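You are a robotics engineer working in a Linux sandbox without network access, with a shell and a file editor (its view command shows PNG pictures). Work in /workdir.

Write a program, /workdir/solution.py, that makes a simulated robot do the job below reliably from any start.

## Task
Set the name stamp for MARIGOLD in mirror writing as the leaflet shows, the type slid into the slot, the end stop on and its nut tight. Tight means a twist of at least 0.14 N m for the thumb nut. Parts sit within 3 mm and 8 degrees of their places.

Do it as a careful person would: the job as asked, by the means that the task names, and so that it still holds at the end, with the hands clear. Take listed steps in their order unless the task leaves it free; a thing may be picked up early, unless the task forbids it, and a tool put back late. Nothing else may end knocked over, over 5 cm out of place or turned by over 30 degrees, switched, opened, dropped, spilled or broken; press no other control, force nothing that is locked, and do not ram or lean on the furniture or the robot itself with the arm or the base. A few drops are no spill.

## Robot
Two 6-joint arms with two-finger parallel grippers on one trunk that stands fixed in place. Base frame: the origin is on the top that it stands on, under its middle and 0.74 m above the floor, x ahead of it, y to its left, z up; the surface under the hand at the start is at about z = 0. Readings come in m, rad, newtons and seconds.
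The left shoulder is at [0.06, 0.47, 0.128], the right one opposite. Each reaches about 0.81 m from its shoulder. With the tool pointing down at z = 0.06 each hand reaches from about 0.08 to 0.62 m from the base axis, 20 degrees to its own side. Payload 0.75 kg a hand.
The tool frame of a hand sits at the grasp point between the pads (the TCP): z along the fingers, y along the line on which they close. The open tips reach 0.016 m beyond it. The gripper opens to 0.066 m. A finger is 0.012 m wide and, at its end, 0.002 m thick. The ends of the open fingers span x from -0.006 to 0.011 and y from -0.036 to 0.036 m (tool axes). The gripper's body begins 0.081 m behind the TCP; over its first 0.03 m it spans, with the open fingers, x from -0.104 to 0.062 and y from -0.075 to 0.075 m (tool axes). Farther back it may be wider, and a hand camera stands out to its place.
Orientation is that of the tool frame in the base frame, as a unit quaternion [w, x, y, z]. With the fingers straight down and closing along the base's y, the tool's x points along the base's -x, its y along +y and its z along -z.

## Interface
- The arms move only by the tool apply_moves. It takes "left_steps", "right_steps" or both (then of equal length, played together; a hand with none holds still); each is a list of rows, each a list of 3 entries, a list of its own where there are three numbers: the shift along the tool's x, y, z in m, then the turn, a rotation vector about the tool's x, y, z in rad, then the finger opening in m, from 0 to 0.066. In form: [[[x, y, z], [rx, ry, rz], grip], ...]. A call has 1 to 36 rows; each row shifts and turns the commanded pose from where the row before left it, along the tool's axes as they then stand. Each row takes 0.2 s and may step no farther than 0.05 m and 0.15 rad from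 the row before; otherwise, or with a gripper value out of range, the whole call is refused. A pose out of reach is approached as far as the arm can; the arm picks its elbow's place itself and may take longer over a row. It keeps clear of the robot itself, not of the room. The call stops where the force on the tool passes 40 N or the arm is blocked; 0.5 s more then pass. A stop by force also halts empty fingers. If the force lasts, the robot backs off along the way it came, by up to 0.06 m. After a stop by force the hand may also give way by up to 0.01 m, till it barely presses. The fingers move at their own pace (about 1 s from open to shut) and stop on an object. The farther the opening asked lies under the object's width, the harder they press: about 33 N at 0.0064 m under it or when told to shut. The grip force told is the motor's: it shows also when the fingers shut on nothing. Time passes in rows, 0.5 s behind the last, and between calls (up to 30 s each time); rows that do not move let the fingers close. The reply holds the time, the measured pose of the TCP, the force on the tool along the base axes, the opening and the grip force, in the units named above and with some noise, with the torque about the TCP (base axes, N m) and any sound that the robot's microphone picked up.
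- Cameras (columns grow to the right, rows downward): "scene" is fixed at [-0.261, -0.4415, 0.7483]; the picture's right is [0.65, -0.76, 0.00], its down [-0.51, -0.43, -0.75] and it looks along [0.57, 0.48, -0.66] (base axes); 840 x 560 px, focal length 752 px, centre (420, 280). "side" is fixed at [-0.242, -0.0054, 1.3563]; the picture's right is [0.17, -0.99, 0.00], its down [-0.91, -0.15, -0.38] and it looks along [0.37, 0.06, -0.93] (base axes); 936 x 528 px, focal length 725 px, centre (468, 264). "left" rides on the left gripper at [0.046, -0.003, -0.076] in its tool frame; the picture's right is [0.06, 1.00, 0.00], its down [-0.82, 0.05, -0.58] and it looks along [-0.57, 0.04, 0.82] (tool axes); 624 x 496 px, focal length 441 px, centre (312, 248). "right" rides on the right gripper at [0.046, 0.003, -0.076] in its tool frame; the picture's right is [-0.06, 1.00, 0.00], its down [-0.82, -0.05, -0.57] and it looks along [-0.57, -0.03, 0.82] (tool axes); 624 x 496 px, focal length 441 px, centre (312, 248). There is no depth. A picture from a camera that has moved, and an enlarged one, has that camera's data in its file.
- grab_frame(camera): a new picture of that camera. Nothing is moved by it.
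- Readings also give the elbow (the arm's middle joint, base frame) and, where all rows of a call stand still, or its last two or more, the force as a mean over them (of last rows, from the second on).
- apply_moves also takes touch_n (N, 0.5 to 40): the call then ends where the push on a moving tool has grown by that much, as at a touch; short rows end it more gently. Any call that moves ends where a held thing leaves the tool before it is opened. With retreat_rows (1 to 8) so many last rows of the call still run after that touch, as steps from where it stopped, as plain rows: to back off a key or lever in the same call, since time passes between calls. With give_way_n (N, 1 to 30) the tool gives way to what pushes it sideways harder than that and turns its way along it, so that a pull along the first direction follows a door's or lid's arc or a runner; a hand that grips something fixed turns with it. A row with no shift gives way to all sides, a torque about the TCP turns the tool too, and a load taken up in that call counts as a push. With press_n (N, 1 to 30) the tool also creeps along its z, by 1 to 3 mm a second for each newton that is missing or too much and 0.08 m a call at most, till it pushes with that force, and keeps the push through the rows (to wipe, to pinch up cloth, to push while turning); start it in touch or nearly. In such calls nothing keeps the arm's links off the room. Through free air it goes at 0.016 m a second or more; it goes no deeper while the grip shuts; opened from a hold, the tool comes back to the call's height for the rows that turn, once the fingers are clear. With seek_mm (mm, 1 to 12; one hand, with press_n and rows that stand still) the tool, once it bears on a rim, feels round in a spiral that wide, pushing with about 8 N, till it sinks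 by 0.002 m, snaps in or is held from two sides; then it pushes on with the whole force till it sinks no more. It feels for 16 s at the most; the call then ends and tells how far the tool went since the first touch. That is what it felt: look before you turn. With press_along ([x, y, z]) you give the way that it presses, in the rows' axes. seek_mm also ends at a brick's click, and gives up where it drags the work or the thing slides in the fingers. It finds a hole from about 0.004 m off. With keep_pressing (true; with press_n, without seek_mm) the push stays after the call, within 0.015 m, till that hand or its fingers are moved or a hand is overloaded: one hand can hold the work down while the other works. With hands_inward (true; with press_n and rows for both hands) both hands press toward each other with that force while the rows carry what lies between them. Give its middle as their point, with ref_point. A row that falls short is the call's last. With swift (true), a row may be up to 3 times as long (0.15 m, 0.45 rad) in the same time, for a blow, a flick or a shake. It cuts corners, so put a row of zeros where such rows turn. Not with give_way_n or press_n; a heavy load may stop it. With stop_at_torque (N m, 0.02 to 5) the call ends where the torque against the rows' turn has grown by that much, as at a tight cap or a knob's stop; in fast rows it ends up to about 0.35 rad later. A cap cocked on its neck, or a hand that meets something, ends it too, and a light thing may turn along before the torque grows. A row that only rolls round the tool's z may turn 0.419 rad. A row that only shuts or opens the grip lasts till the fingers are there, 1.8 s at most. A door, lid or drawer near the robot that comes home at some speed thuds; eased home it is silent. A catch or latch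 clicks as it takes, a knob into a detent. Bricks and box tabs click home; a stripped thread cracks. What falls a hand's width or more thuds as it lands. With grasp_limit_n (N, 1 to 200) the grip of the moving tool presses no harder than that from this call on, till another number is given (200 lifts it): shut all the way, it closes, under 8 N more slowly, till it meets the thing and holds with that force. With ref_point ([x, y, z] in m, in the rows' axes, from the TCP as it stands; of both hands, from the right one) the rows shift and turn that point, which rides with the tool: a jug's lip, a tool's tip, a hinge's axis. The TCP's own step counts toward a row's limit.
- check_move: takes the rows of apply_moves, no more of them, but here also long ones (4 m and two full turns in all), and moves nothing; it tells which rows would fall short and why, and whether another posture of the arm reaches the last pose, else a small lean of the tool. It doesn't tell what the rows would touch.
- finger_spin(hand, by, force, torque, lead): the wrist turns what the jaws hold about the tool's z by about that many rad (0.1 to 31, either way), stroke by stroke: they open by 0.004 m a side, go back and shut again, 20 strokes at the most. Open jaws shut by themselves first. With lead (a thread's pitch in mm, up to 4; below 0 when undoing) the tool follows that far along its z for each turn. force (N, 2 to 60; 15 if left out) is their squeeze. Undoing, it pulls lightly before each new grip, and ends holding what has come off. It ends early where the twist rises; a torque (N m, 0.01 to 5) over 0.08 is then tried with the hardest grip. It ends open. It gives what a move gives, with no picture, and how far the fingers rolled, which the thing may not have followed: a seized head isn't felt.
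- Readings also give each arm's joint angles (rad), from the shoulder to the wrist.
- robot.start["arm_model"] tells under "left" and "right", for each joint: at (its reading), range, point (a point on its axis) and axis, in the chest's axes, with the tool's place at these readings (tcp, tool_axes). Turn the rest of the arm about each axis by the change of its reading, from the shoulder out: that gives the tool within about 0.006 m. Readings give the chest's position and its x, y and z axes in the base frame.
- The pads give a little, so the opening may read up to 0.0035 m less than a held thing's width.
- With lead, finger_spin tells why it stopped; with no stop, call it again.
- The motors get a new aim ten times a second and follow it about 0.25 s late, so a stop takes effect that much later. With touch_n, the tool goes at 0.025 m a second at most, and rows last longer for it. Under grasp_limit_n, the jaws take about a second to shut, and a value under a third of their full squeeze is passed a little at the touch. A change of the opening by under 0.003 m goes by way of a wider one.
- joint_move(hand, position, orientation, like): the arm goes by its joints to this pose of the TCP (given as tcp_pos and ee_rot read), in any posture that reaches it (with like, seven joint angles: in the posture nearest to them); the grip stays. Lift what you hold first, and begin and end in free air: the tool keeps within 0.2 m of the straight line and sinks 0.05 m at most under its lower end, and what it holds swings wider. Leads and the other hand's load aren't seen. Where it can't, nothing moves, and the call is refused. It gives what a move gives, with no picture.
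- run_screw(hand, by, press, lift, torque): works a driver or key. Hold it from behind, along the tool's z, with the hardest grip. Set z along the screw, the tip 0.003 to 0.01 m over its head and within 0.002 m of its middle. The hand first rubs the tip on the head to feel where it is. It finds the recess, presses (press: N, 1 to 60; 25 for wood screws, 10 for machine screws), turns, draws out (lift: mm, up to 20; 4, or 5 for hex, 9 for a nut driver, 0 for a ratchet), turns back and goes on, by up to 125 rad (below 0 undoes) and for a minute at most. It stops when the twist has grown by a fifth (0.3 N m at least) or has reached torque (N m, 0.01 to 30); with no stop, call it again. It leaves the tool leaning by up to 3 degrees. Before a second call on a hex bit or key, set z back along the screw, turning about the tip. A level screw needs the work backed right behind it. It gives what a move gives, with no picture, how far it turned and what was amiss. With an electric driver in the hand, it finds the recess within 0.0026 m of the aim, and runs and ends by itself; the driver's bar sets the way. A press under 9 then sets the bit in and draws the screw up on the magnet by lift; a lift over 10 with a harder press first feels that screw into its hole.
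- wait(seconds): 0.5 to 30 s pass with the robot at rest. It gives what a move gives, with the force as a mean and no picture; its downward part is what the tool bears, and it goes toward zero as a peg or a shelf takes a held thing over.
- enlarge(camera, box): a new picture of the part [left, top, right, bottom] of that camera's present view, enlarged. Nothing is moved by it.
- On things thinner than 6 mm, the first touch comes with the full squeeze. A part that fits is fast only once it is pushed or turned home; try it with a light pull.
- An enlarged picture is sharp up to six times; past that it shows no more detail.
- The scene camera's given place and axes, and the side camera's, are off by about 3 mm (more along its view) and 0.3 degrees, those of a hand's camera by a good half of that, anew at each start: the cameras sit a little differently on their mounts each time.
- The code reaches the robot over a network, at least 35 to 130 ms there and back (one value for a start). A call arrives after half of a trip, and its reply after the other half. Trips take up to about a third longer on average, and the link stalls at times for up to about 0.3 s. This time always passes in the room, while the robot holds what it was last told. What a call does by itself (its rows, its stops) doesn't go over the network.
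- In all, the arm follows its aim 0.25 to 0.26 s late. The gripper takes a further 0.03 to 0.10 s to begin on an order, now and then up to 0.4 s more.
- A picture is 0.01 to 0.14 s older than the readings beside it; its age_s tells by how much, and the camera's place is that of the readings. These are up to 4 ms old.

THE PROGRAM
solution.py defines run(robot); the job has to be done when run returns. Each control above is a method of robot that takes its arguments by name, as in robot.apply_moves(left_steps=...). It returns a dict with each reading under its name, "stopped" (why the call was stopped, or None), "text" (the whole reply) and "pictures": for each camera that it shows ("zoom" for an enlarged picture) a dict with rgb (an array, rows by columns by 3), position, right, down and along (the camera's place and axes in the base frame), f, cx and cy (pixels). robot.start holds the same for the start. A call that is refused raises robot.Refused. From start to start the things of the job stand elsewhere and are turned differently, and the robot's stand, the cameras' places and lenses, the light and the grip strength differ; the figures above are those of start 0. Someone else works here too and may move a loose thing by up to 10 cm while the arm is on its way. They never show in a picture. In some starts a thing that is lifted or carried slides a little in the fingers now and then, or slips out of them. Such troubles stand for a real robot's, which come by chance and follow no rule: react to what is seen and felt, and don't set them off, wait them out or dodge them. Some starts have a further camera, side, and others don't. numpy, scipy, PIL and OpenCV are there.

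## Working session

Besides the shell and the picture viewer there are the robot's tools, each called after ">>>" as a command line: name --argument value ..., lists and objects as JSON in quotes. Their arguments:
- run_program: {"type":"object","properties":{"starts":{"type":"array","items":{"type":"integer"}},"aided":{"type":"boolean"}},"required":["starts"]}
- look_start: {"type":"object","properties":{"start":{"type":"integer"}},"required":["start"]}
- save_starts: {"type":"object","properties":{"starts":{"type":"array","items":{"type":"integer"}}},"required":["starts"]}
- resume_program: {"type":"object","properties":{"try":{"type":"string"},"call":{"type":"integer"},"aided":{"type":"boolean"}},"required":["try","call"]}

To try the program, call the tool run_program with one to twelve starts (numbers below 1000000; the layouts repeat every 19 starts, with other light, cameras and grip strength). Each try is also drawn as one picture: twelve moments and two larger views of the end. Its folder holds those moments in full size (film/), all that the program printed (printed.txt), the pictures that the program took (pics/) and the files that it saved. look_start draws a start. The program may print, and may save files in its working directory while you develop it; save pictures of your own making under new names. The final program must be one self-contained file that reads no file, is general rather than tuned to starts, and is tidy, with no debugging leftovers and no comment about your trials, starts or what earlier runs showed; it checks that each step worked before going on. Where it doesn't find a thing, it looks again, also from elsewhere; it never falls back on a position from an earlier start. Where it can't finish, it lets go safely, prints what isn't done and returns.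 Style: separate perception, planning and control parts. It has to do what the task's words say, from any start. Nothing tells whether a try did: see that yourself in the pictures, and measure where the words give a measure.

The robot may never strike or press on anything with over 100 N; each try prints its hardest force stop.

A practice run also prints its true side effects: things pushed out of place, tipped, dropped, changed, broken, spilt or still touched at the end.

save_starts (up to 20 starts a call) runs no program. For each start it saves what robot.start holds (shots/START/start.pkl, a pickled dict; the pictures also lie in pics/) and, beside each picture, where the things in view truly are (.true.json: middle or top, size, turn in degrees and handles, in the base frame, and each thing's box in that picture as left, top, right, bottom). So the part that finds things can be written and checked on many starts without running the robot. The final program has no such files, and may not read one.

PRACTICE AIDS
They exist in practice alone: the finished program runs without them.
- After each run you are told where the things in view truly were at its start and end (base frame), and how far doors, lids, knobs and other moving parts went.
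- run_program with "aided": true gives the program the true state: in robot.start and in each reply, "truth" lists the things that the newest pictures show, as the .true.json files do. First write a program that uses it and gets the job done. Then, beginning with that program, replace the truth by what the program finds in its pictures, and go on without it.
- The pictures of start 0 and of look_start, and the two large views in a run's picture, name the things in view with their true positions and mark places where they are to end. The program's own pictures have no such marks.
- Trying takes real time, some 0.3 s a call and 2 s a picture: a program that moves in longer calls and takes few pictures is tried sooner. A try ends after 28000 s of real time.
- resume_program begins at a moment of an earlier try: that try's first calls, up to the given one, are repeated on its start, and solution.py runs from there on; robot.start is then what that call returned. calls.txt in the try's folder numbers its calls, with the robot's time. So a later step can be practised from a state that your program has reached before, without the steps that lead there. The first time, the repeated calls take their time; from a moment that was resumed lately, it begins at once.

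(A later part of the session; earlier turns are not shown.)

View /workdir/tmp/a.png

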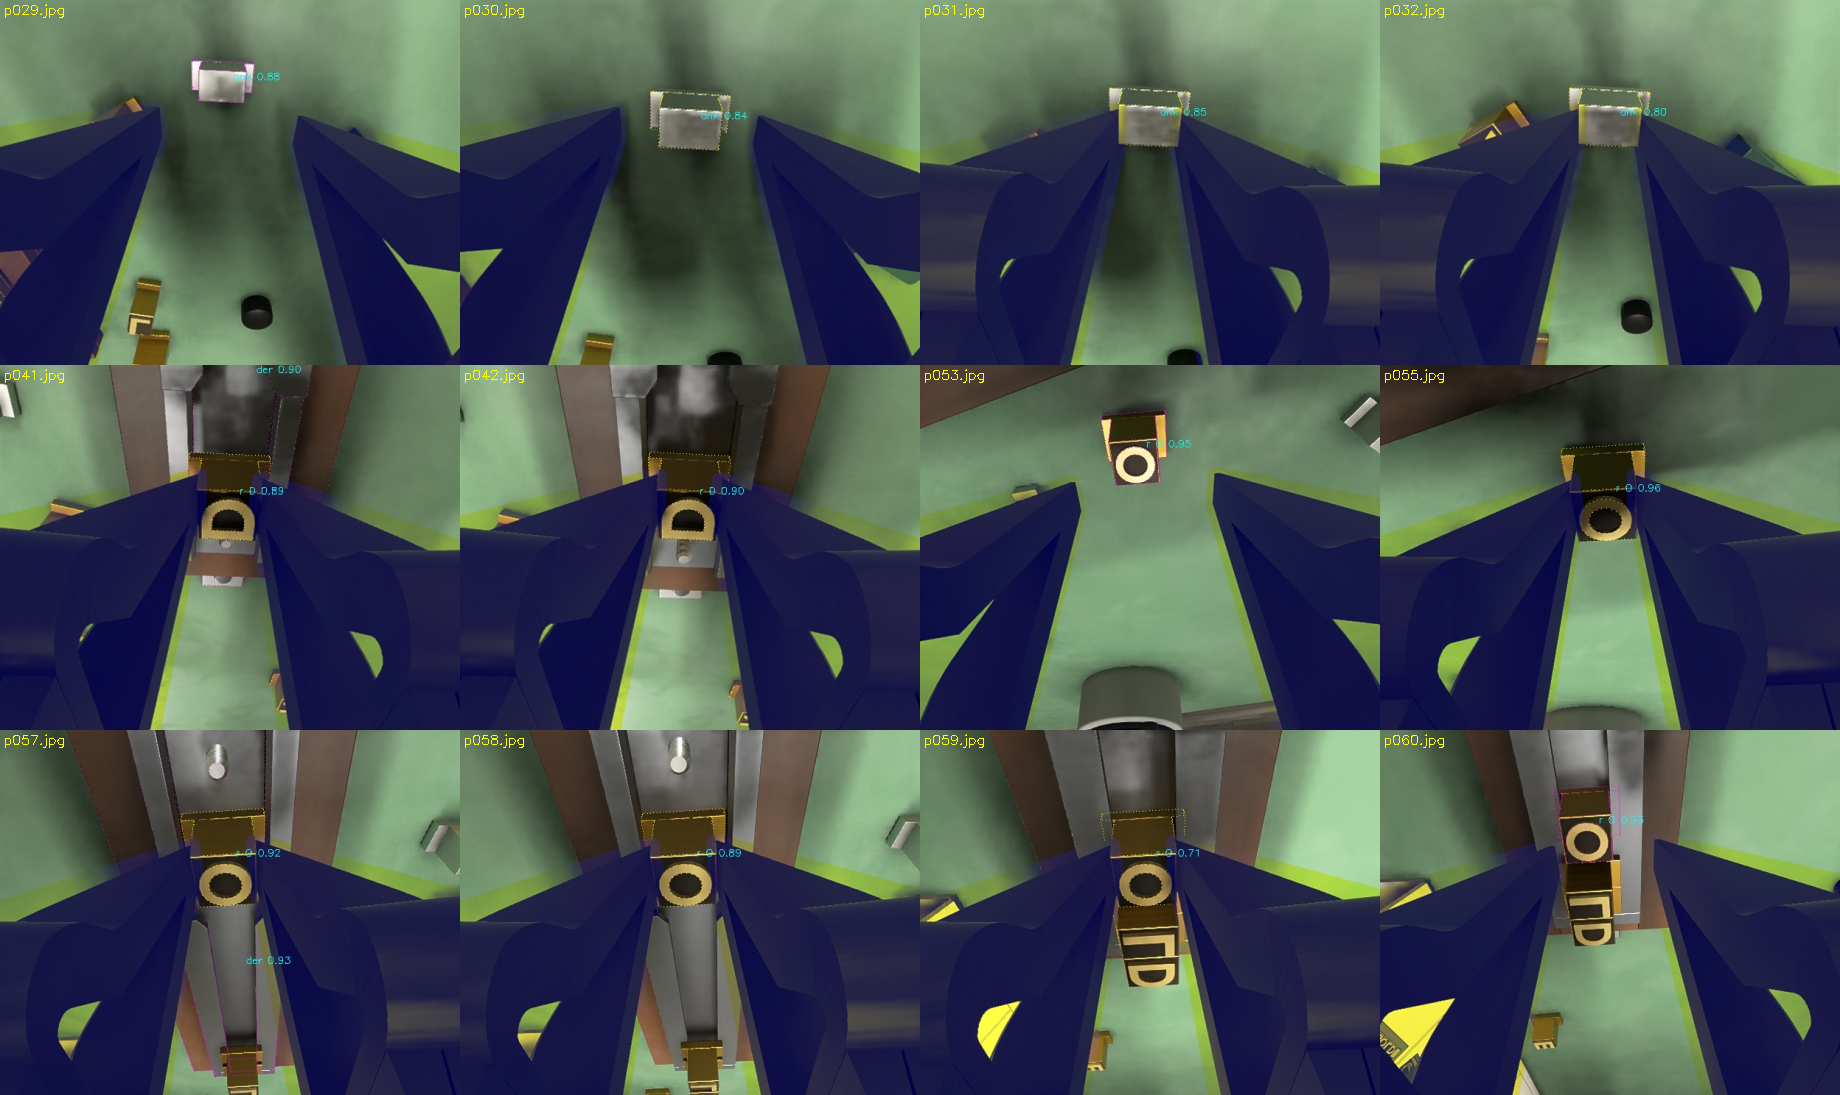

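```bash
cd /workdir && ls -la . src dev tmp | head -100 && cat build.sh && wc -l src/*.py && cat src/a_parts.py
```

```text
.:
total 112
drwxr-xr-x 10 agent agent  4096 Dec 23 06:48 .
drwxr-xr-x 22 root  root   4096 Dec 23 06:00 ..
drwxr-xr-x  2 agent agent  4096 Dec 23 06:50 __pycache__
-rwxr-xr-x  1 agent agent    98 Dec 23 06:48 build.sh
drwxr-xr-x  2 agent agent  4096 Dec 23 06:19 dev
drwxr-xr-x  2 agent agent  4096 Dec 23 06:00 pics
drwxr-xr-x 11 agent agent  4096 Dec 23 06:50 runs
drwxr-xr-x 21 agent agent  4096 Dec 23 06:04 shots
-rw-r--r--  1 agent agent 66829 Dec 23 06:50 solution.py
drwxr-xr-x  2 agent agent  4096 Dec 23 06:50 src
drwxr-xr-x  3 agent agent  4096 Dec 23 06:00 start0
drwxr-xr-x  2 agent agent  4096 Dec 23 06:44 tmp

dev:
total 36
drwxr-xr-x  2 agent agent 4096 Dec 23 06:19 .
drwxr-xr-x 10 agent agent 4096 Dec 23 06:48 ..
-rw-r--r--  1 agent agent 6660 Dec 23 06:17 geo0.py
-rw-r--r--  1 agent agent 1656 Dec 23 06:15 kin.py
-rw-r--r--  1 agent agent 2629 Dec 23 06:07 lib0.py
-rw-r--r--  1 agent agent 5644 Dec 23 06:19 lib1.py
-rw-r--r--  1 agent agent  789 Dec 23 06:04 mont.py

src:
total 84
drwxr-xr-x  2 agent agent  4096 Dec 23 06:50 .
drwxr-xr-x 10 agent agent  4096 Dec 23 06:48 ..
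-rw-r--r--  1 agent agent 10997 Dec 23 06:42 a_parts.py
-rw-r--r--  1 agent agent 22233 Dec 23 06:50 b_perception.py
-rw-r--r--  1 agent agent  7902 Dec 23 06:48 c_model.py
-rw-r--r--  1 agent agent  7598 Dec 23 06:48 d_planning.py
-rw-r--r--  1 agent agent  6554 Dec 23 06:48 e_control.py
-rw-r--r--  1 agent agent  4603 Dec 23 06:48 f_job.py
-rw-r--r--  1 agent agent  4031 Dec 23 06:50 x1.py
-rw-r--r--  1 agent agent  2911 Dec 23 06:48 z_debug.py

tmp:
total 40492
drwxr-xr-x  2 agent agent     4096 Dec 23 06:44 .
drwxr-xr-x 10 agent agent     4096 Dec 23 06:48 ..
-rw-r--r--  1 agent agent  2057038 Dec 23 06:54 a.png
-rw-r--r--  1 agent agent   863227 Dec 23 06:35 b.png
-rw-r--r--  1 agent agent      463 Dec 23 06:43 cal0.pkl
-rw-r--r--  1 agent agent      463 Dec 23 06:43 cal17.pkl
-rw-r--r--  1 agent agent   536572 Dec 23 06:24 calib.pkl
-rw-r--r--  1 agent agent 26031957 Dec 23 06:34 close.pkl
-rw-r--r--  1 agent agent  1801108 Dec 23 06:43 d0.png
-rw-r--r--  1 agent agent  1962191 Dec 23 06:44 d17.png
-rw-r--r--  1 agent agent     1476 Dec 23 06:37 f1.py
-rw-r--r--  1 agent agent     2613 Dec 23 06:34 g1.py
-rw-r--r--  1 agent agent     3682 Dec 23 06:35 g2.py
-rw-r--r--  1 agent agent      994 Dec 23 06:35 g3.py
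-rw-r--r--  1 agent agent      974 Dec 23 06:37 k1.py
-rw-r--r--  1 agent agent      629 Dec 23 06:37 k2.py
-rw-r--r--  1 agent agent  8111522 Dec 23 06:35 orth.pkl
-rw-r--r--  1 agent agent     1049 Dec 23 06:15 t1.py
-rw-r--r--  1 agent agent      593 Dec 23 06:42 t10.py
-rw-r--r--  1 agent agent     3050 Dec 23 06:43 t11.py
-rw-r--r--  1 agent agent     1101 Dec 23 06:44 t12.py
-rw-r--r--  1 agent agent      348 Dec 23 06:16 t2.py
-rw-r--r--  1 agent agent     2201 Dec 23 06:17 t3.py
-rw-r--r--  1 agent agent     2382 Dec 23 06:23 t4.py
-rw-r--r--  1 agent agent     2095 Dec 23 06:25 t5.py
-rw-r--r--  1 agent agent     1168 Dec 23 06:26 t6.py
-rw-r--r--  1 agent agent      452 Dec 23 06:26 t7.py
-rw-r--r--  1 agent agent      651 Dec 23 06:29 t8.py
#!/bin/bash
cd /workdir; cat src/[a-f]_*.py "$@" > solution.py; python3 -m py_compile solution.py
  229 src/a_parts.py
  428 src/b_perception.py
  150 src/c_model.py
  136 src/d_planning.py
  133 src/e_control.py
   97 src/f_job.py
   52 src/x1.py
   48 src/z_debug.py
 1273 total
"""Set the name stamp for MARIGOLD: slide the type into the holder, put on the end stop, tighten the nut.

The file has five parts: geometry and the shapes of the things, perception, the arm model,
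planning, and control with the job itself. Lengths are in millimetres and angles in radians;
a pose is a 4 x 4 matrix in the base frame.
"""
from collections import namedtuple
from functools import cached_property
from itertools import product

import cv2
import numpy as np
from scipy import ndimage
from scipy.spatial.transform import Rotation

# ======================================================================================
# Geometry and shapes
# ======================================================================================

DEG = np.pi / 180


def pose(position=(0, 0, 0), turn=(0, 0, 0)):
    matrix = np.eye(4)
    matrix[:3, :3] = cv2.Rodrigues(np.array(turn, float))[0]
    matrix[:3, 3] = position
    return matrix


def about_x(angle):
    return pose(turn=(angle, 0, 0))


def about_y(angle):
    return pose(turn=(0, angle, 0))


def about_z(angle):
    return pose(turn=(0, 0, angle))


def upright(x, y, yaw, z=0.0):
    return pose((x, y, z), (0, 0, yaw))


def inverse(matrix):
    result = np.eye(4)
    result[:3, :3] = matrix[:3, :3].T
    result[:3, 3] = -matrix[:3, 3] @ matrix[:3, :3]
    return result


def transform(matrix, points):
    return np.asarray(points, float) @ matrix[:3, :3].T + matrix[:3, 3]


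def difference(a, b):
    """The shift and the rotation vector, in base axes, that take pose b to pose a."""
    return np.r_[a[:3, 3] - b[:3, 3], Rotation.from_matrix(a[:3, :3] @ b[:3, :3].T).as_rotvec()]


def displaced(matrix, step):
    """The pose shifted by step[:3] and turned about its own origin by step[3:], in base axes."""
    result = pose(matrix[:3, 3] + step[:3], step[3:])
    result[:3, :3] = result[:3, :3] @ matrix[:3, :3]
    return result


def raised(matrix, height):
    return pose((0, 0, height)) @ matrix


def heading(matrix):
    return np.arctan2(matrix[1, 0], matrix[0, 0])


def wrapped(angle, period=2 * np.pi):
    return (angle + period / 2) % period - period / 2


def distance(a, b):
    return np.linalg.norm(np.subtract(a, b), axis=-1)


def chain(points):
    return list(zip(points, points[1:]))


def loop(points):
    return chain(list(points) + [points[0]])


def rectangle(x0, x1, y0, y1, z):
    return loop([(x0, y0, z), (x1, y0, z), (x1, y1, z), (x0, y1, z)])


def ring(radius_x, radius_y, count=20):
    return [(radius_x * np.cos(a), radius_y * np.sin(a)) for a in np.arange(count) * 2 * np.pi / count]


def circle(x, z, radius, count=20):
    return loop([(x + a, b, z) for a, b in ring(radius, radius, count)])


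class Shape:
    """A rigid thing as the boxes that it fills and the edges that a camera sees of it."""

    def __init__(self, name, boxes, edges, spacing=1.0, symmetry=2 * np.pi):
        self.name, self.symmetry = name, symmetry
        self.boxes = np.array([(np.minimum(a, b), np.maximum(a, b)) for a, b in boxes], float)
        self.low, self.high = self.boxes[:, 0].min(0), self.boxes[:, 1].max(0)
        self.middle, self.size = (self.low + self.high) / 2, self.high - self.low
        self.corners = np.array([corner for box in self.boxes for corner in product(*box.T)])
        points, tangents = [], []
        for start, end in np.array(edges, float):
            length = distance(start, end)
            count = max(1, int(length / spacing))
            points.append(start + np.outer((np.arange(count) + 0.5) / count, end - start))
            tangents.append(np.tile((end - start) / length, (count, 1)))
        self.points, self.tangents = np.vstack(points), np.vstack(tangents)

    def hides(self, points, eye, margin=-0.3):
        """Which points lie behind the shape as seen from the eye (all in its own frame)."""
        rays = eye - points
        rays[np.abs(rays) < 1e-9] = 1e-9
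        a = (self.boxes[:, None, 0] - margin - points) / rays
        b = (self.boxes[:, None, 1] + margin - points) / rays
        near, far = np.minimum(a, b).max(2), np.maximum(a, b).min(2)
        return ((near < far) & (far > 0) & (near < 1)).any(0)

    def gap(self, points):
        """Signed distance of points (in its own frame) from the shape."""
        out = np.maximum(self.boxes[:, None, 0] - points, points - self.boxes[:, None, 1])
        return (np.linalg.norm(np.maximum(out, 0), axis=2) + np.minimum(out.max(2), 0)).min(0)


# A piece of type stands on its origin; x runs along the slot and y toward the top of its letter.
FOOT, FOOT_TOP, BODY, LETTER_FACE, LETTER_TOP, BLANK_TOP, MAT = 12.8, 5.1, 8.8, 24.0, 26.0, 21.0, 0.8
# Width of each piece and the outline of its mirrored letter.
LETTERS = {
    "A": (18.0, [[(-1, 7.3), (-7.1, -7.3), (-4.3, -7.3), (-2.5, -3.3), (2.5, -3.3), (4.3, -7.3), (7.1, -7.3), (1, 7.3)],
                 [(0, 2.7), (1.3, -0.7), (-1.3, -0.7)]]),
    "D": (17.0, [[(6.6, 7.3), (0.8, 7.3), (-1.8, 7), (-4, 5.8), (-5.6, 4), (-6.6, 1), (-6.6, -1), (-5.6, -4), (-4, -5.8),
                  (-1.8, -7), (0.8, -7.3), (6.6, -7.3)],
                 [(3.7, 4.6), (0.7, 4.6), (-1.9, 3.8), (-3.6, 1.3), (-3.6, -1.3), (-1.9, -3.8), (0.7, -4.6), (3.7, -4.6)]]),
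    "E": (15.2, [[(-5.2, 7.3), (-5.2, 4.6), (2, 4.6), (2, 1.3), (-5, 1.3), (-5, -1.3), (2, -1.3), (2, -4.6), (-5.6, -4.6),
                  (-5.6, -7.3), (5.7, -7.3), (5.7, 7.3)]]),
    "G": (17.3, [[(-6.3, 6), (-6.3, 3.1), (-2.9, 4.4), (0.6, 4.3), (3, 2.6), (3.9, -0.2), (3.5, -2.1), (1.9, -3.9),
                  (-1.4, -4.7), (-3.7, -4.3), (-3.7, -2.4), (-1.2, -2.4), (-1.2, 0.3), (-6.7, 0.3), (-6.7, -6.1), (-2.6, -7.3),
                  (1.3, -7.1), (3.6, -6.1), (5.5, -4.4), (6.8, -1.4), (6.8, 1), (5.6, 4), (3.8, 5.8), (1.5, 6.9), (-2, 7.2)]]),
    "I": (11.0, [[(-1.5, 7.3), (-1.5, -7.3), (1.5, -7.3), (1.5, 7.3)]]),
    "L": (14.3, [[(5.3, 7.3), (2, 7.3), (2, -4.6), (-5.3, -4.6), (-5.3, -7.3), (5.3, -7.3)]]),
    "M": (21.0, [[(8.6, 7.3), (5.4, 7.3), (0, 2), (-5.4, 7.3), (-8.6, 7.3), (-8.6, -7.3), (-5, -7.3), (-5, 2.3), (0, -2.4),
                  (5, 2.3), (5, -7.3), (8.6, -7.3)]]),
    "N": (18.6, [[(7.4, 7.3), (4.9, 7.3), (-4.4, -2.4), (-4.4, 7.3), (-7.4, 7.3), (-7.4, -7.3), (-4.9, -7.3), (4.4, 2.4),
                  (4.4, -7.3), (7.4, -7.3)]]),
    "O": (19.1, [ring(7.7, 7.4), ring(4.7, 4.6)]),
    "R": (15.8, [[(6.1, 7.3), (0.5, 7.2), (-2, 5.7), (-2.8, 4.4), (-2.9, 2.1), (-1.1, -0.5), (-6, -7.3), (-2.6, -7.3),
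                  (0.2, -3.2), (2.4, -1.4), (3.2, -1.4), (3.2, -7.3), (6.1, -7.3)],
                 [(0.7, 4.5), (3.2, 4.6), (3.2, 1.2), (1.2, 1.3), (0, 2.2), (0, 3.4)]]),
}

# The holder lies on its origin; x runs along the slot toward the open end.
SLOT_END, LIPS_START, SLOT_FLOOR, WALL_TOP, LIPS_TOP, STUD, STUD_TOP = -110.3, 46.4, 20.0, 25.2, 28.6, 103.1, 32.0
# The end stop lies on its origin; x runs from its block to its hole.
STOP_HOLE, STOP_PLATE, STOP_BLOCK, STOP_TOP = 19.4, 4.0, -19.3, 18.3
NUT_RADIUS, NUT_TOP = 9.9, 13.0


def type_shape(name, width, top, outlines=(), symmetry=2 * np.pi):
    w = width / 2 - 0.15
    edges = rectangle(-w, w, -BODY, BODY, top) + rectangle(-w, w, -FOOT, FOOT, MAT)
    for side in (1, -1):
        edges += rectangle(-w, w, side * BODY, side * FOOT, FOOT_TOP)
        for x in (w, -w):
            edges += [((x, side * BODY, FOOT_TOP), (x, side * BODY, top)), ((x, side * FOOT, MAT), (x, side * FOOT, FOOT_TOP))]
    for outline in outlines:
        edges += loop([(x, y, LETTER_TOP) for x, y in outline])
    boxes = [((-w, -FOOT, 0), (w, FOOT, FOOT_TOP)), ((-w, -BODY, 0), (w, BODY, top))]
    shape = Shape(name, boxes, edges, symmetry=symmetry)
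    shape.width = width
    return shape


def stop_shape():
    edges = rectangle(-34, STOP_BLOCK, -FOOT, FOOT, STOP_TOP) + circle(STOP_HOLE, STOP_PLATE, 3.8, 16)
    edges += [((-34, -FOOT, MAT), (-34, FOOT, MAT)), ((STOP_BLOCK, -FOOT, STOP_PLATE), (STOP_BLOCK, FOOT, STOP_PLATE))]
    edges += [((34, -10, z), (34, 10, z)) for z in (MAT, STOP_PLATE)]
    for y in (FOOT, -FOOT):
        edges += chain([(31, y, MAT), (-34, y, MAT), (-34, y, STOP_TOP)])
        edges += chain([(31, y, STOP_PLATE), (STOP_BLOCK, y, STOP_PLATE), (STOP_BLOCK, y, STOP_TOP)])
    boxes = [((-34, -FOOT, 0), (34, FOOT, STOP_PLATE)), ((-34, -FOOT, 0), (STOP_BLOCK, FOOT, STOP_TOP))]
    return Shape("end stop", boxes, edges, 1.5)


def nut_shape():
    boxes = [((-x, -y, 0), (x, y, NUT_TOP)) for x, y in ((9.4, 2.6), (8.4, 4.9), (6.9, 6.9), (4.9, 8.4), (2.6, 9.4))]
    return Shape("thumb nut", boxes, circle(0, NUT_TOP, NUT_RADIUS, 48) + circle(0, MAT, 9.6, 40), symmetry=DEG)


def holder_shape():
    length, width, wood, steel_x, steel_y, trough, lip = 134.9, 39.9, 17.7, 118.0, 22.0, 13.5, 9.5
    edges = rectangle(-length, length, -width, width, wood) + rectangle(-length, length, -width, width, MAT)
    edges += circle(STUD, STUD_TOP - 0.3, 2.05, 12)
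    edges += [((x, -y, z), (x, y, z)) for x, y, z in ((steel_x, trough, SLOT_FLOOR), (-steel_x, steel_y, LIPS_TOP),
                                                    (SLOT_END, steel_y, LIPS_TOP), (SLOT_END, lip, SLOT_FLOOR))]
    boxes = [((-length, -width, 0), (length, width, wood)), ((-steel_x, -steel_y, 0), (steel_x, steel_y, SLOT_FLOOR)),
             ((-steel_x, -steel_y, 0), (SLOT_END, steel_y, LIPS_TOP)), ((-156.5, -11.5, 0), (156.5, 11.5, 3.3)),
             ((STUD - 2.2, -2.2, 0), (STUD + 2.2, 2.2, STUD_TOP - 0.3))]
    for s in (1, -1):
        edges += rectangle(LIPS_START, steel_x, s * steel_y, s * (trough + 1.5), WALL_TOP)
        edges += [((LIPS_START, s * trough, z), (steel_x, s * trough, z)) for z in (WALL_TOP - 1.5, SLOT_FLOOR)]
        edges += chain([(x, s * y, LIPS_TOP) for x, y in ((-steel_x, steel_y), (LIPS_START, steel_y), (LIPS_START, lip + 3.4),
                                                        (LIPS_START - 4.9, lip), (SLOT_END, lip))])
        edges += chain([(s * length, 11.5, 3.3), (s * 156.5, 11.5, 3.3), (s * 156.5, -11.5, 3.3), (s * length, -11.5, 3.3)])
        edges += [((s * length, y, wood), (s * 119, y, wood)) for y in (22.45, -22.45)]
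        boxes += [((-steel_x, s * trough, 0), (steel_x, s * steel_y, WALL_TOP - 1.5)),
                  ((-steel_x, s * (trough + 1.5), 0), (steel_x, s * steel_y, WALL_TOP)),
                  ((-steel_x, s * lip, WALL_TOP), (LIPS_START - 4.9, s * steel_y, LIPS_TOP)),
                  ((-steel_x, s * (lip + 3.4), WALL_TOP), (LIPS_START, s * steel_y, LIPS_TOP))]
    return Shape("holder", boxes, edges, 2.0)


TYPE = {letter: type_shape("letter " + letter, width, LETTER_FACE, outlines, np.pi if letter in "INO" else 2 * np.pi)
        for letter, (width, outlines) in LETTERS.items()}
BLANK, STOP, NUT, HOLDER = type_shape("blank", 12.0, BLANK_TOP, symmetry=np.pi), stop_shape(), nut_shape(), holder_shape()
# From the closed end on, as the leaflet shows it: the name runs backward between two blanks.
ROW = [BLANK] + [TYPE[letter] for letter in reversed("MARIGOLD")] + [BLANK]
```

```bash
cd /workdir && cat src/b_perception.py
```

```text
# ======================================================================================
# Perception
# ======================================================================================

Fit = namedtuple("Fit", "shape pose score seen information")
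DIRECTIONS = 12
ON_TABLE = np.array([10, 10, 0.3, 0.1 * DEG, 0.1 * DEG, 15 * DEG])


class Picture:
    """One picture, the pose of its camera (x right, y down, z along) and what blocks its view."""

    def __init__(self, data, camera=None):
        self.rgb, self.focal = np.asarray(data["rgb"]), data["f"]
        self.centre = np.array([data["cx"], data["cy"]]) - 0.5
        self.size = np.array(self.rgb.shape[1::-1])
        self.camera = self.stated_camera(data) if camera is None else camera
        self.open = np.ones(self.rgb.shape[:2], np.uint8)
        self._edge_maps = {}

    @staticmethod
    def stated_camera(data):
        axes = Rotation.from_matrix(np.array([data["right"], data["down"], data["along"]]).T)
        return pose(1000 * np.array(data["position"]), axes.as_rotvec())

    @property
    def eye(self):
        return self.camera[:3, 3]

    def project(self, points):
        local = (points - self.eye) @ self.camera[:3, :3]
        return local[..., :2] / np.maximum(local[..., 2:], 1) * self.focal + self.centre

    def ray(self, pixels):
        flat = (np.asarray(pixels) - self.centre) / self.focal
        rays = np.concatenate([flat, np.ones_like(flat[..., :1])], -1) @ self.camera[:3, :3].T
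        return rays / np.linalg.norm(rays, axis=-1, keepdims=True)

    def on_plane(self, pixel, height):
        ray = self.ray(pixel)
        return self.eye + ray * (height - self.eye[2]) / min(ray[2], -0.05)

    def resolution(self, points):
        """Pixels per millimetre at the points."""
        return self.focal / np.maximum((points - self.eye) @ self.camera[:3, 2], 1)

    def paint(self, mask, corners, value, margin=0):
        """Fill the outline of a convex body into a mask."""
        pixels = np.clip(self.project(corners), -20000, 20000).round().astype(np.int32)
        hull = cv2.convexHull(pixels)
        cv2.fillConvexPoly(mask, hull, value)
        if margin:
            cv2.polylines(mask, [hull], True, value, 2 * margin)

    def erase(self, mask, shape, place, margin):
        for corners in transform(place, shape.corners).reshape(-1, 8, 3):
            self.paint(mask, corners, 0, margin)

    def shows(self, pixels, border=3):
        inside = ((pixels >= border) & (pixels < self.size - 1 - border)).all(-1)
        index = np.clip(pixels, 0, self.size - 1).astype(int)
        return inside & (self.open[index[..., 1], index[..., 0]] > 0)

    def rectify(self, image, grid):
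        pixels = self.project(grid).astype(np.float32)
        return cv2.remap(image, pixels[..., 0], pixels[..., 1], cv2.INTER_LINEAR)

    @cached_property
    def tone(self):
        return cv2.GaussianBlur(np.log(self.rgb.astype(np.float32) + 25), (0, 0), 0.6)

    @cached_property
    def colour(self):
        """Redness, blueness and lightness of each pixel on a log scale, relative to the green mat."""
        red, green, blue = cv2.split(np.log(cv2.GaussianBlur(self.rgb.astype(np.float32), (0, 0), 0.8) + 6))
        planes = np.dstack([red - green, blue - green, green])
        greenish = (planes[..., 0] + planes[..., 1] < -0.25) & (planes[..., 0] < 0.05) & (self.open > 0)
        return planes - (np.median(planes[greenish][::7], axis=0) if greenish.any() else np.float32([-0.3, -0.3, 4.9]))

    @cached_property
    def mat(self):
        red, blue, light = cv2.split(self.colour)
        return ((np.hypot(red, 0.8 * blue) < 0.15) & (light > -1.3)).astype(np.uint8)

    @cached_property
    def brass(self):
        red, blue, _ = cv2.split(self.colour)
        return ((red - blue > 0.4) & (blue < 0.05) & (red > 0.1)).astype(np.uint8)

    def edge_maps(self, shrink):
        """For each of twelve directions, how much like an edge across it each pixel of the shrunk picture is."""
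        if shrink not in self._edge_maps:
            small = cv2.resize(self.tone, None, fx=1 / shrink, fy=1 / shrink, interpolation=cv2.INTER_AREA)
            gx, gy = cv2.Sobel(small, cv2.CV_32F, 1, 0) / 8, cv2.Sobel(small, cv2.CV_32F, 0, 1) / 8
            xx, xy, yy = (gx * gx).sum(2), (gx * gy).sum(2), (gy * gy).sum(2)
            total = xx + yy + 1e-9
            strength = np.sqrt(total) / (np.sqrt(total) + 0.05)
            strength *= cv2.resize(self.open, small.shape[1::-1], interpolation=cv2.INTER_NEAREST)
            maps = []
            for angle in np.arange(DIRECTIONS) * np.pi / DIRECTIONS:
                c, s = float(np.cos(angle)), float(np.sin(angle))
                share = np.square(np.square((c * c * xx + 2 * c * s * xy + s * s * yy) / total))
                maps.append(cv2.GaussianBlur(share * strength, (0, 0), 0.8))
            self._edge_maps[shrink] = np.array(maps)
        return self._edge_maps[shrink]


def visible_edges(picture, shape, place, others=(), stride=1):
    """Edge points of a placed shape that nothing hides: in space, in the picture, and their normals there."""
    local, tangents = shape.points[::stride], shape.tangents[::stride]
    free = ~shape.hides(local, transform(inverse(place), picture.eye))
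    points = transform(place, local)
    for other in others:
        back = inverse(other.pose)
        free &= ~other.shape.hides(transform(back, points), transform(back, picture.eye), other.margin)
    points = points[free]
    pixels = picture.project(points)
    along = picture.project(points + 0.1 * tangents[free] @ place[:3, :3].T) - pixels
    along /= np.linalg.norm(along, axis=1, keepdims=True) + 1e-12
    return points, pixels, along[:, ::-1] * (1, -1)


def search(picture, shape, guesses, reach, grain, others=(), keep=3):
    """Slide each guessed pose over the picture by up to reach (mm) and return those that lie best on its edges."""
    scale = picture.resolution(transform(guesses[0], shape.middle))
    shrink = int(np.clip(round(scale * grain), 1, 4))
    span = int(np.ceil(reach * scale / shrink))
    maps = picture.edge_maps(shrink)
    found = []
    for guess in guesses:
        points, pixels, normals = visible_edges(picture, shape, guess, others, 1 + len(shape.points) // 250)
        cells = np.round((pixels + 0.5) / shrink - 0.5).astype(int)
        near = ((cells > -span) & (cells < np.array(maps.shape[:0:-1]) + span)).all(1)
        if near.sum() < 10:
            continue
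        cells, normals = cells[near], normals[near]
        low, high = cells.min(0) - span, cells.max(0) + span + 1
        part = maps[:, max(low[1], 0):high[1], max(low[0], 0):high[0]]
        before = np.maximum(-low, 0)
        after = high - low - before - part.shape[:0:-1]
        part = np.pad(part, ((0, 0), (before[1], after[1]), (before[0], after[0])))
        windows = np.lib.stride_tricks.sliding_window_view(part, (2 * span + 1, 2 * span + 1), (1, 2))
        bins = np.round(np.arctan2(normals[:, 1], normals[:, 0]) / np.pi * DIRECTIONS).astype(int) % DIRECTIONS
        cells -= low + span
        votes = windows[bins, cells[:, 1], cells[:, 0]].sum(0) / len(points)
        row, column = np.unravel_index(votes.argmax(), votes.shape)
        middle = np.clip(pixels[near], 0, picture.size).mean(0)
        swing = np.cross(picture.ray(middle), picture.ray(middle + shrink * np.array([column - span, row - span])))
        found.append((votes.max(), pose(picture.eye, swing) @ pose(-picture.eye) @ guess, guess))
    found.sort(key=lambda entry: -entry[0])
    return [(start, guess) for _, start, guess in found[:keep]]


def edge_offsets(picture, pixels, normals, blur):
    """How far along its normal each point is from an edge in the picture, and how sure that is."""
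    steps = np.arange(-np.ceil(2.5 * blur) - 2, np.ceil(2.5 * blur) + 2.5)
    profile = 0
    for side in (-1.5, 0, 1.5):
        probes = (pixels + side * normals[:, ::-1] * (1, -1))[:, None] + steps[:, None] * normals[:, None]
        probes = probes.astype(np.float32)
        profile = profile + cv2.remap(picture.tone, probes[..., 0], probes[..., 1], cv2.INTER_LINEAR,
                                      borderMode=cv2.BORDER_REPLICATE)
    slope = np.linalg.norm(profile[:, 2:] - profile[:, :-2], axis=2) / 3
    left, middle, right = slope[:, :-2], slope[:, 1:-1], slope[:, 2:]
    peak = (middle > left) & (middle >= right)
    offsets = steps[2:-2] + np.where(peak, 0.5 * (left - right) / np.where(peak, left - 2 * middle + right, 1), 0)
    weights = peak * middle ** 2 / (middle ** 2 + 0.08 ** 2) * np.exp(-0.5 * (offsets / blur) ** 2)
    total = weights.sum(1)
    return (weights * offsets).sum(1) / (total + 1e-9), np.minimum(total, 1)


def refine(picture, shape, start, expected, spread, others=(), blurs=(4, 3, 2.5, 2, 1.5, 1.5, 1.2, 1.2, 1.2)):
    """Pull a pose onto the picture's edges, while it is held near the expected pose within the given spread."""
    place, prior = start, np.diag(1 / np.square(spread))
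    for blur in blurs:
        points, pixels, normals = visible_edges(picture, shape, place, others)
        shown = picture.shows(pixels)
        if shown.sum() < 12:
            return Fit(shape, place, 0.0, 0.0, np.zeros((6, 6)))
        points, pixels, normals = points[shown], pixels[shown], normals[shown]
        offsets, weights = edge_offsets(picture, pixels, normals, blur)
        inward = -(normals * (pixels - picture.centre)).sum(1) / picture.focal
        pull = np.c_[normals, inward] @ picture.camera[:3, :3].T * picture.resolution(points)[:, None]
        jacobian = np.c_[pull, np.cross(points - place[:3, 3], pull)]
        weighted = jacobian.T * weights / 4
        information = weighted @ jacobian
        step = np.linalg.solve(information + prior, 1.4 * weighted @ offsets + prior @ difference(expected, place))
        place = displaced(place, step)
    return Fit(shape, place, weights.mean(), shown.mean(), information)


def locate(picture, shape, guesses, reach, spread, others=(), grain=0.7, keep=3):
    """The best fit of a shape within reach of the guessed poses."""
    fits = [refine(picture, shape, start, guess, spread, others)
            for start, guess in search(picture, shape, guesses, reach, grain, others, keep)]
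    return max(fits, key=lambda fit: fit.score * fit.seen ** 0.3, default=Fit(shape, guesses[0], 0.0, 0.0, np.zeros((6, 6))))


def turned(place, angles):
    return [displaced(place, np.array([0, 0, 0, 0, 0, angle])) for angle in angles]


def plane_grid(low, high, step, height):
    x, y = np.meshgrid(np.arange(low[0], high[0], step), np.arange(low[1], high[1], step), indexing="ij")
    return np.dstack([x, y, np.full_like(x, height, float)])


class LetterReader:
    """Tells the letters and their turn by correlating the picture, seen from straight above, with their faces."""

    HALF, STEP = 13, 6 * DEG

    def __init__(self):
        self.entries, faces, masks = [], [], []
        side = 2 * self.HALF + 1
        for letter, (width, outlines) in LETTERS.items():
            for yaw in np.arange(0, TYPE[letter].symmetry - 1e-6, self.STEP):
                spin = about_z(yaw)[:2, :2]
                frame = [(x * (width / 2 - 0.7), y * (BODY - 0.3)) for x, y in ((1, 1), (1, -1), (-1, -1), (-1, 1))]
                layers = []
                for polygons in (outlines, [frame]):
                    fine = np.zeros((4 * side, 4 * side), np.uint8)
                    cv2.fillPoly(fine, [np.int32(((np.array(p) @ spin.T)[:, ::-1] * 4 + 2 * side - 0.5) * 16 + 0.5)
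                                        for p in polygons], 255, shift=4)
                    layers.append(cv2.resize(fine, (side, side), interpolation=cv2.INTER_AREA).astype(np.float32))
                mask = (layers[1] > 127).ravel()
                face = cv2.GaussianBlur(layers[0], (0, 0), 0.6).ravel()
                face = (face - face[mask].mean()) * mask
                self.entries.append((letter, yaw))
                faces.append(face / np.linalg.norm(face))
                masks.append(mask)
        self.faces, self.masks = np.float32(faces).T, np.float32(masks).T

    def read(self, picture, region):
        """Likely letters in a region of the picture, as (likeness, shape, pose), the best first."""
        rows, columns = np.nonzero(region)
        spots = np.array([picture.on_plane(pixel, LETTER_TOP)
                          for pixel in cv2.convexHull(np.c_[columns, rows].astype(np.int32))[:, 0]])
        low, high = spots.min(0)[:2] - self.HALF, spots.max(0)[:2] + self.HALF + 1
        if (high - low).max() > 250:
            return []
        grid = plane_grid(low, high, 1.0, LETTER_TOP)
        light = picture.rgb[..., :2].mean(2, dtype=np.float32)
        light = cv2.GaussianBlur(light, (0, 0), max(0.3, 0.35 * picture.resolution(spots[0])))
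        inner = np.s_[self.HALF:-self.HALF, self.HALF:-self.HALF]
        inside = picture.rectify(region, grid)[inner] > 0
        if not inside.any():
            return []
        patches = np.lib.stride_tricks.sliding_window_view(picture.rectify(light, grid), (2 * self.HALF + 1,) * 2)
        patches = patches[inside].reshape(inside.sum(), -1)
        count = self.masks.sum(0)
        spread = np.square(patches) @ self.masks - np.square(patches @ self.masks) / count
        likeness = patches @ self.faces / np.sqrt(np.maximum(spread, 0) + 60 * count)
        spots, best, values = grid[inner][inside], likeness.argmax(1), likeness.max(1)
        found = []
        while values.max() > 0.7:
            index = values.argmax()
            letter, yaw = self.entries[best[index]]
            found.append((values[index], TYPE[letter], upright(*spots[index, :2], yaw)))
            values[distance(spots, spots[index]) < 3] = 0
        return found


def blobs(mask, smallest):
    count, labels, stats, centres = cv2.connectedComponentsWithStats(mask)
    return [((labels == k).astype(np.uint8), centres[k]) for k in range(1, count) if stats[k, cv2.CC_STAT_AREA] >= smallest]


def disc(radius):
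    return cv2.getStructuringElement(cv2.MORPH_ELLIPSE, (2 * max(1, int(radius)) + 1,) * 2)


def find_things(picture, reader, known, on_floor):
    """Fits of the loose things that stand in a picture, and the places of blobs that fit no standing thing."""
    rest = (1 - picture.mat) * picture.open
    for thing in known:
        picture.erase(rest, thing.shape, thing.pose, 3)
    coarse = np.stack(np.meshgrid(np.arange(2, picture.size[0], 4), np.arange(2, picture.size[1], 4)), -1)
    rays = picture.ray(coarse)
    spots = picture.eye + rays * (LETTER_TOP - picture.eye[2]) / np.minimum(rays[..., 2:], -0.05)
    usable = on_floor(spots) & (picture.resolution(spots) * np.sqrt(np.maximum(-rays[..., 2], 0)) > 0.85)
    rest *= cv2.resize(usable.astype(np.uint8), tuple(picture.size), interpolation=cv2.INTER_NEAREST)
    fits = []
    for region, centre in blobs(cv2.morphologyEx(rest, cv2.MORPH_CLOSE, disc(2)), 120):
        if (region & picture.brass).sum() < 25:
            continue
        for likeness, shape, guess in reader.read(picture, region)[:12]:
            if all(distance(guess[:2, 3], fit.pose[:2, 3]) > 13 for fit in fits):
                fit = refine(picture, shape, guess, guess, ON_TABLE, known, (2, 1.5, 1.5, 1.2, 1.2, 1.2))
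                if fit.score > 0.7 and fit.score + likeness > 1.58 and fit.seen > 0.7:
                    fits.append(fit)
    for fit in fits:
        picture.erase(rest, fit.shape, fit.pose, 2 + int(picture.resolution(fit.pose[:3, 3])))
    strays = []
    for region, centre in blobs(cv2.morphologyEx(rest, cv2.MORPH_OPEN, disc(1)), 80):
        spot = picture.on_plane(centre, 10)
        area = region.sum() / picture.resolution(spot) ** 2
        red, blue, light = np.median(picture.colour[region > 0], axis=0)
        if not 70 < area < 4000:
            continue
        if blue - red > 0.3 and area > 500:
            shapes = [STOP]
        elif picture.brass[region > 0].mean() < 0.3 and area < 1300:
            shapes = [BLANK, NUT] if light < -0.5 else [BLANK]
        else:
            shapes = []
        tried = [locate(picture, shape, turned(upright(*spot[:2], 0), np.arange(0, shape.symmetry - 1e-6, 9 * DEG)),
                        12 if shape is STOP else 9, ON_TABLE, known) for shape in shapes]
        best = max(tried, key=lambda fit: fit.score, default=None)
        if best and best.score > 0.72 and best.seen > 0.75:
            fits.append(best)
        elif area > 200:
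            strays.append(spot)
    return fits, strays


def find_holder(pictures):
    """Rough poses of the holder, the likeliest first: a wooden frame with mat all round it."""
    step, low, high = 4.0, (60, -420), (620, 420)
    grid = plane_grid(low, high, step, 14)
    wood, mat = 0, 0
    for picture in pictures:
        red, blue, _ = cv2.split(picture.colour)
        wood = wood + picture.rectify(np.float32((red > 0.45) & (np.abs(blue) < 0.45) & (picture.open > 0)), grid)
        mat = mat + picture.rectify(np.float32(picture.mat * picture.open), grid)
    offsets = plane_grid((-45 * step, -45 * step), (45.5 * step, 45.5 * step), step, 0)
    found = []
    for yaw in np.arange(-130, -49, 4) * DEG:
        x, y, _ = np.abs(transform(about_z(-yaw), offsets)).transpose(2, 0, 1)
        inside = (x < HOLDER.boxes[0, 1, 0]) & (y < HOLDER.high[1])
        frame = inside & ((x > 118) | (y > 22))
        around = (x < 160) & (y < 62) & ~inside
        score = (cv2.filter2D(wood, -1, np.float32(frame - 0.5 * around)) + cv2.filter2D(mat, -1, np.float32(0.3 * around - inside)))
        score[(np.abs(grid[..., 1]) > 260) | (grid[..., 0] < 160) | (grid[..., 0] > 480)] = -np.inf
        index = np.unravel_index(score.argmax(), score.shape)
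        found.append((score.max(), upright(*grid[index][:2], yaw)))
    return [place for _, place in sorted(found, key=lambda entry: -entry[0])]


class Thing:
    """A thing whose place is known."""

    def __init__(self, shape, place, margin=0.0):
        self.shape, self.pose, self.margin = shape, place, margin

    @property
    def middle(self):
        return transform(self.pose, self.shape.middle)

    @property
    def standing(self):
        return self.pose[2, 2] > 0.95

    def gap(self, points):
        return self.shape.gap(transform(inverse(self.pose), points))


class Scene:
    """What the pictures have told so far: the holder, the parts in it, the loose things and the free floor."""

    CELL, LOW, HIGH = 5.0, (-80, -480), (640, 540)
    NEAREST_LEAFLET, LEAFLET_LEAN = 380.0, 0.32
    STANDS = ((0, 0, 50), (60, 470, 105), (60, -470, 105))

    def __init__(self):
        self.reader = LetterReader()
        self.holder, self.set, self.loose, self.strays = None, [], [], []
        self.floor = plane_grid(self.LOW, self.HIGH, self.CELL, 0)
        self.seen_free = np.zeros(self.floor.shape[:2], bool)
        self.seen_close = np.zeros(self.floor.shape[:2], bool)
        self.backdrop = np.full(self.floor.shape[1], self.NEAREST_LEAFLET)

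    @property
    def fixed(self):
        return [self.holder] + self.set

    def backdrop_at(self, y):
        return np.interp(y, self.floor[0, :, 1], self.backdrop)

    def on_floor(self, points, margin=0.0):
        """Whether loose parts may lie at these points."""
        x, y = points[..., 0], points[..., 1]
        free = (x > self.LOW[0] + margin) & (x < np.maximum(self.backdrop_at(y), 480) + 45 - margin) & (np.abs(y - 30) < 480)
        for stand_x, stand_y, radius in self.STANDS:
            free &= np.hypot(x - stand_x, y - stand_y) > radius + margin
        return free

    def note_floor(self, picture):
        """Mark where a picture shows bare mat; the leaflets stand where the bare mat ends."""
        self.seen_free |= picture.rectify(picture.mat * picture.open * 255, self.floor) > 200
        free = ndimage.binary_opening(self.seen_free, np.ones((2, 2))) | (self.floor[..., 0] < self.NEAREST_LEAFLET)
        blocked = ndimage.binary_opening(np.pad(~free, ((0, 12), (0, 0)), constant_values=True), np.ones((11, 1)))
        self.backdrop = ndimage.median_filter(self.LOW[0] + self.CELL * blocked.argmax(0), 15)

    def note_things(self, picture):
        """Bring the loose things up to date with a picture; returns those that it shows."""
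        fits, strays = find_things(picture, self.reader, self.fixed, self.on_floor)
        self.loose = [thing for thing in self.loose if not self.shows_bare(picture, thing.middle)]
        self.strays = [spot for spot in self.strays if not self.shows_bare(picture, spot)]
        shown = []
        for fit in sorted(fits, key=lambda entry: entry.score):
            found = Thing(fit.shape, fit.pose)
            self.loose = [thing for thing in self.loose if distance(thing.middle, found.middle) > 14
                          and (thing.shape is not found.shape or found.shape is BLANK)] + [found]
            shown.append(found)
        for spot in strays:
            self.strays = [other for other in self.strays if distance(other, spot) > 20] + [spot]
        self.strays = [spot for spot in self.strays if all(thing.gap(spot[None])[0] > 12 for thing in self.loose)]
        self.seen_close |= self.well_shown(picture, self.floor + (0, 0, 13))
        return [thing for thing in shown if thing in self.loose]

    @staticmethod
    def well_shown(picture, points):
        """Whether a part at each of the points would be wholly in the picture and large enough to tell."""
        room = cv2.distanceTransform(np.pad(picture.open, 1), cv2.DIST_L2, 3)[1:-1, 1:-1]
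        scale = picture.resolution(points)
        steep = (picture.eye[2] - points[..., 2]) / distance(points, picture.eye)
        ahead = (points - picture.eye) @ picture.camera[:3, 2] > 30
        return ahead & (picture.rectify(room, points) > 22 * scale) & (scale * np.sqrt(np.maximum(steep, 0)) > 1.1) & (steep > 0.6)

    @staticmethod
    def shows_bare(picture, point):
        pixels = picture.project(point + np.array(list(product((-5, 0, 5), (-5, 0, 5), (0,)))))
        if not picture.shows(pixels).all():
            return False
        return picture.mat[pixels[:, 1].astype(int), pixels[:, 0].astype(int)].all()
```

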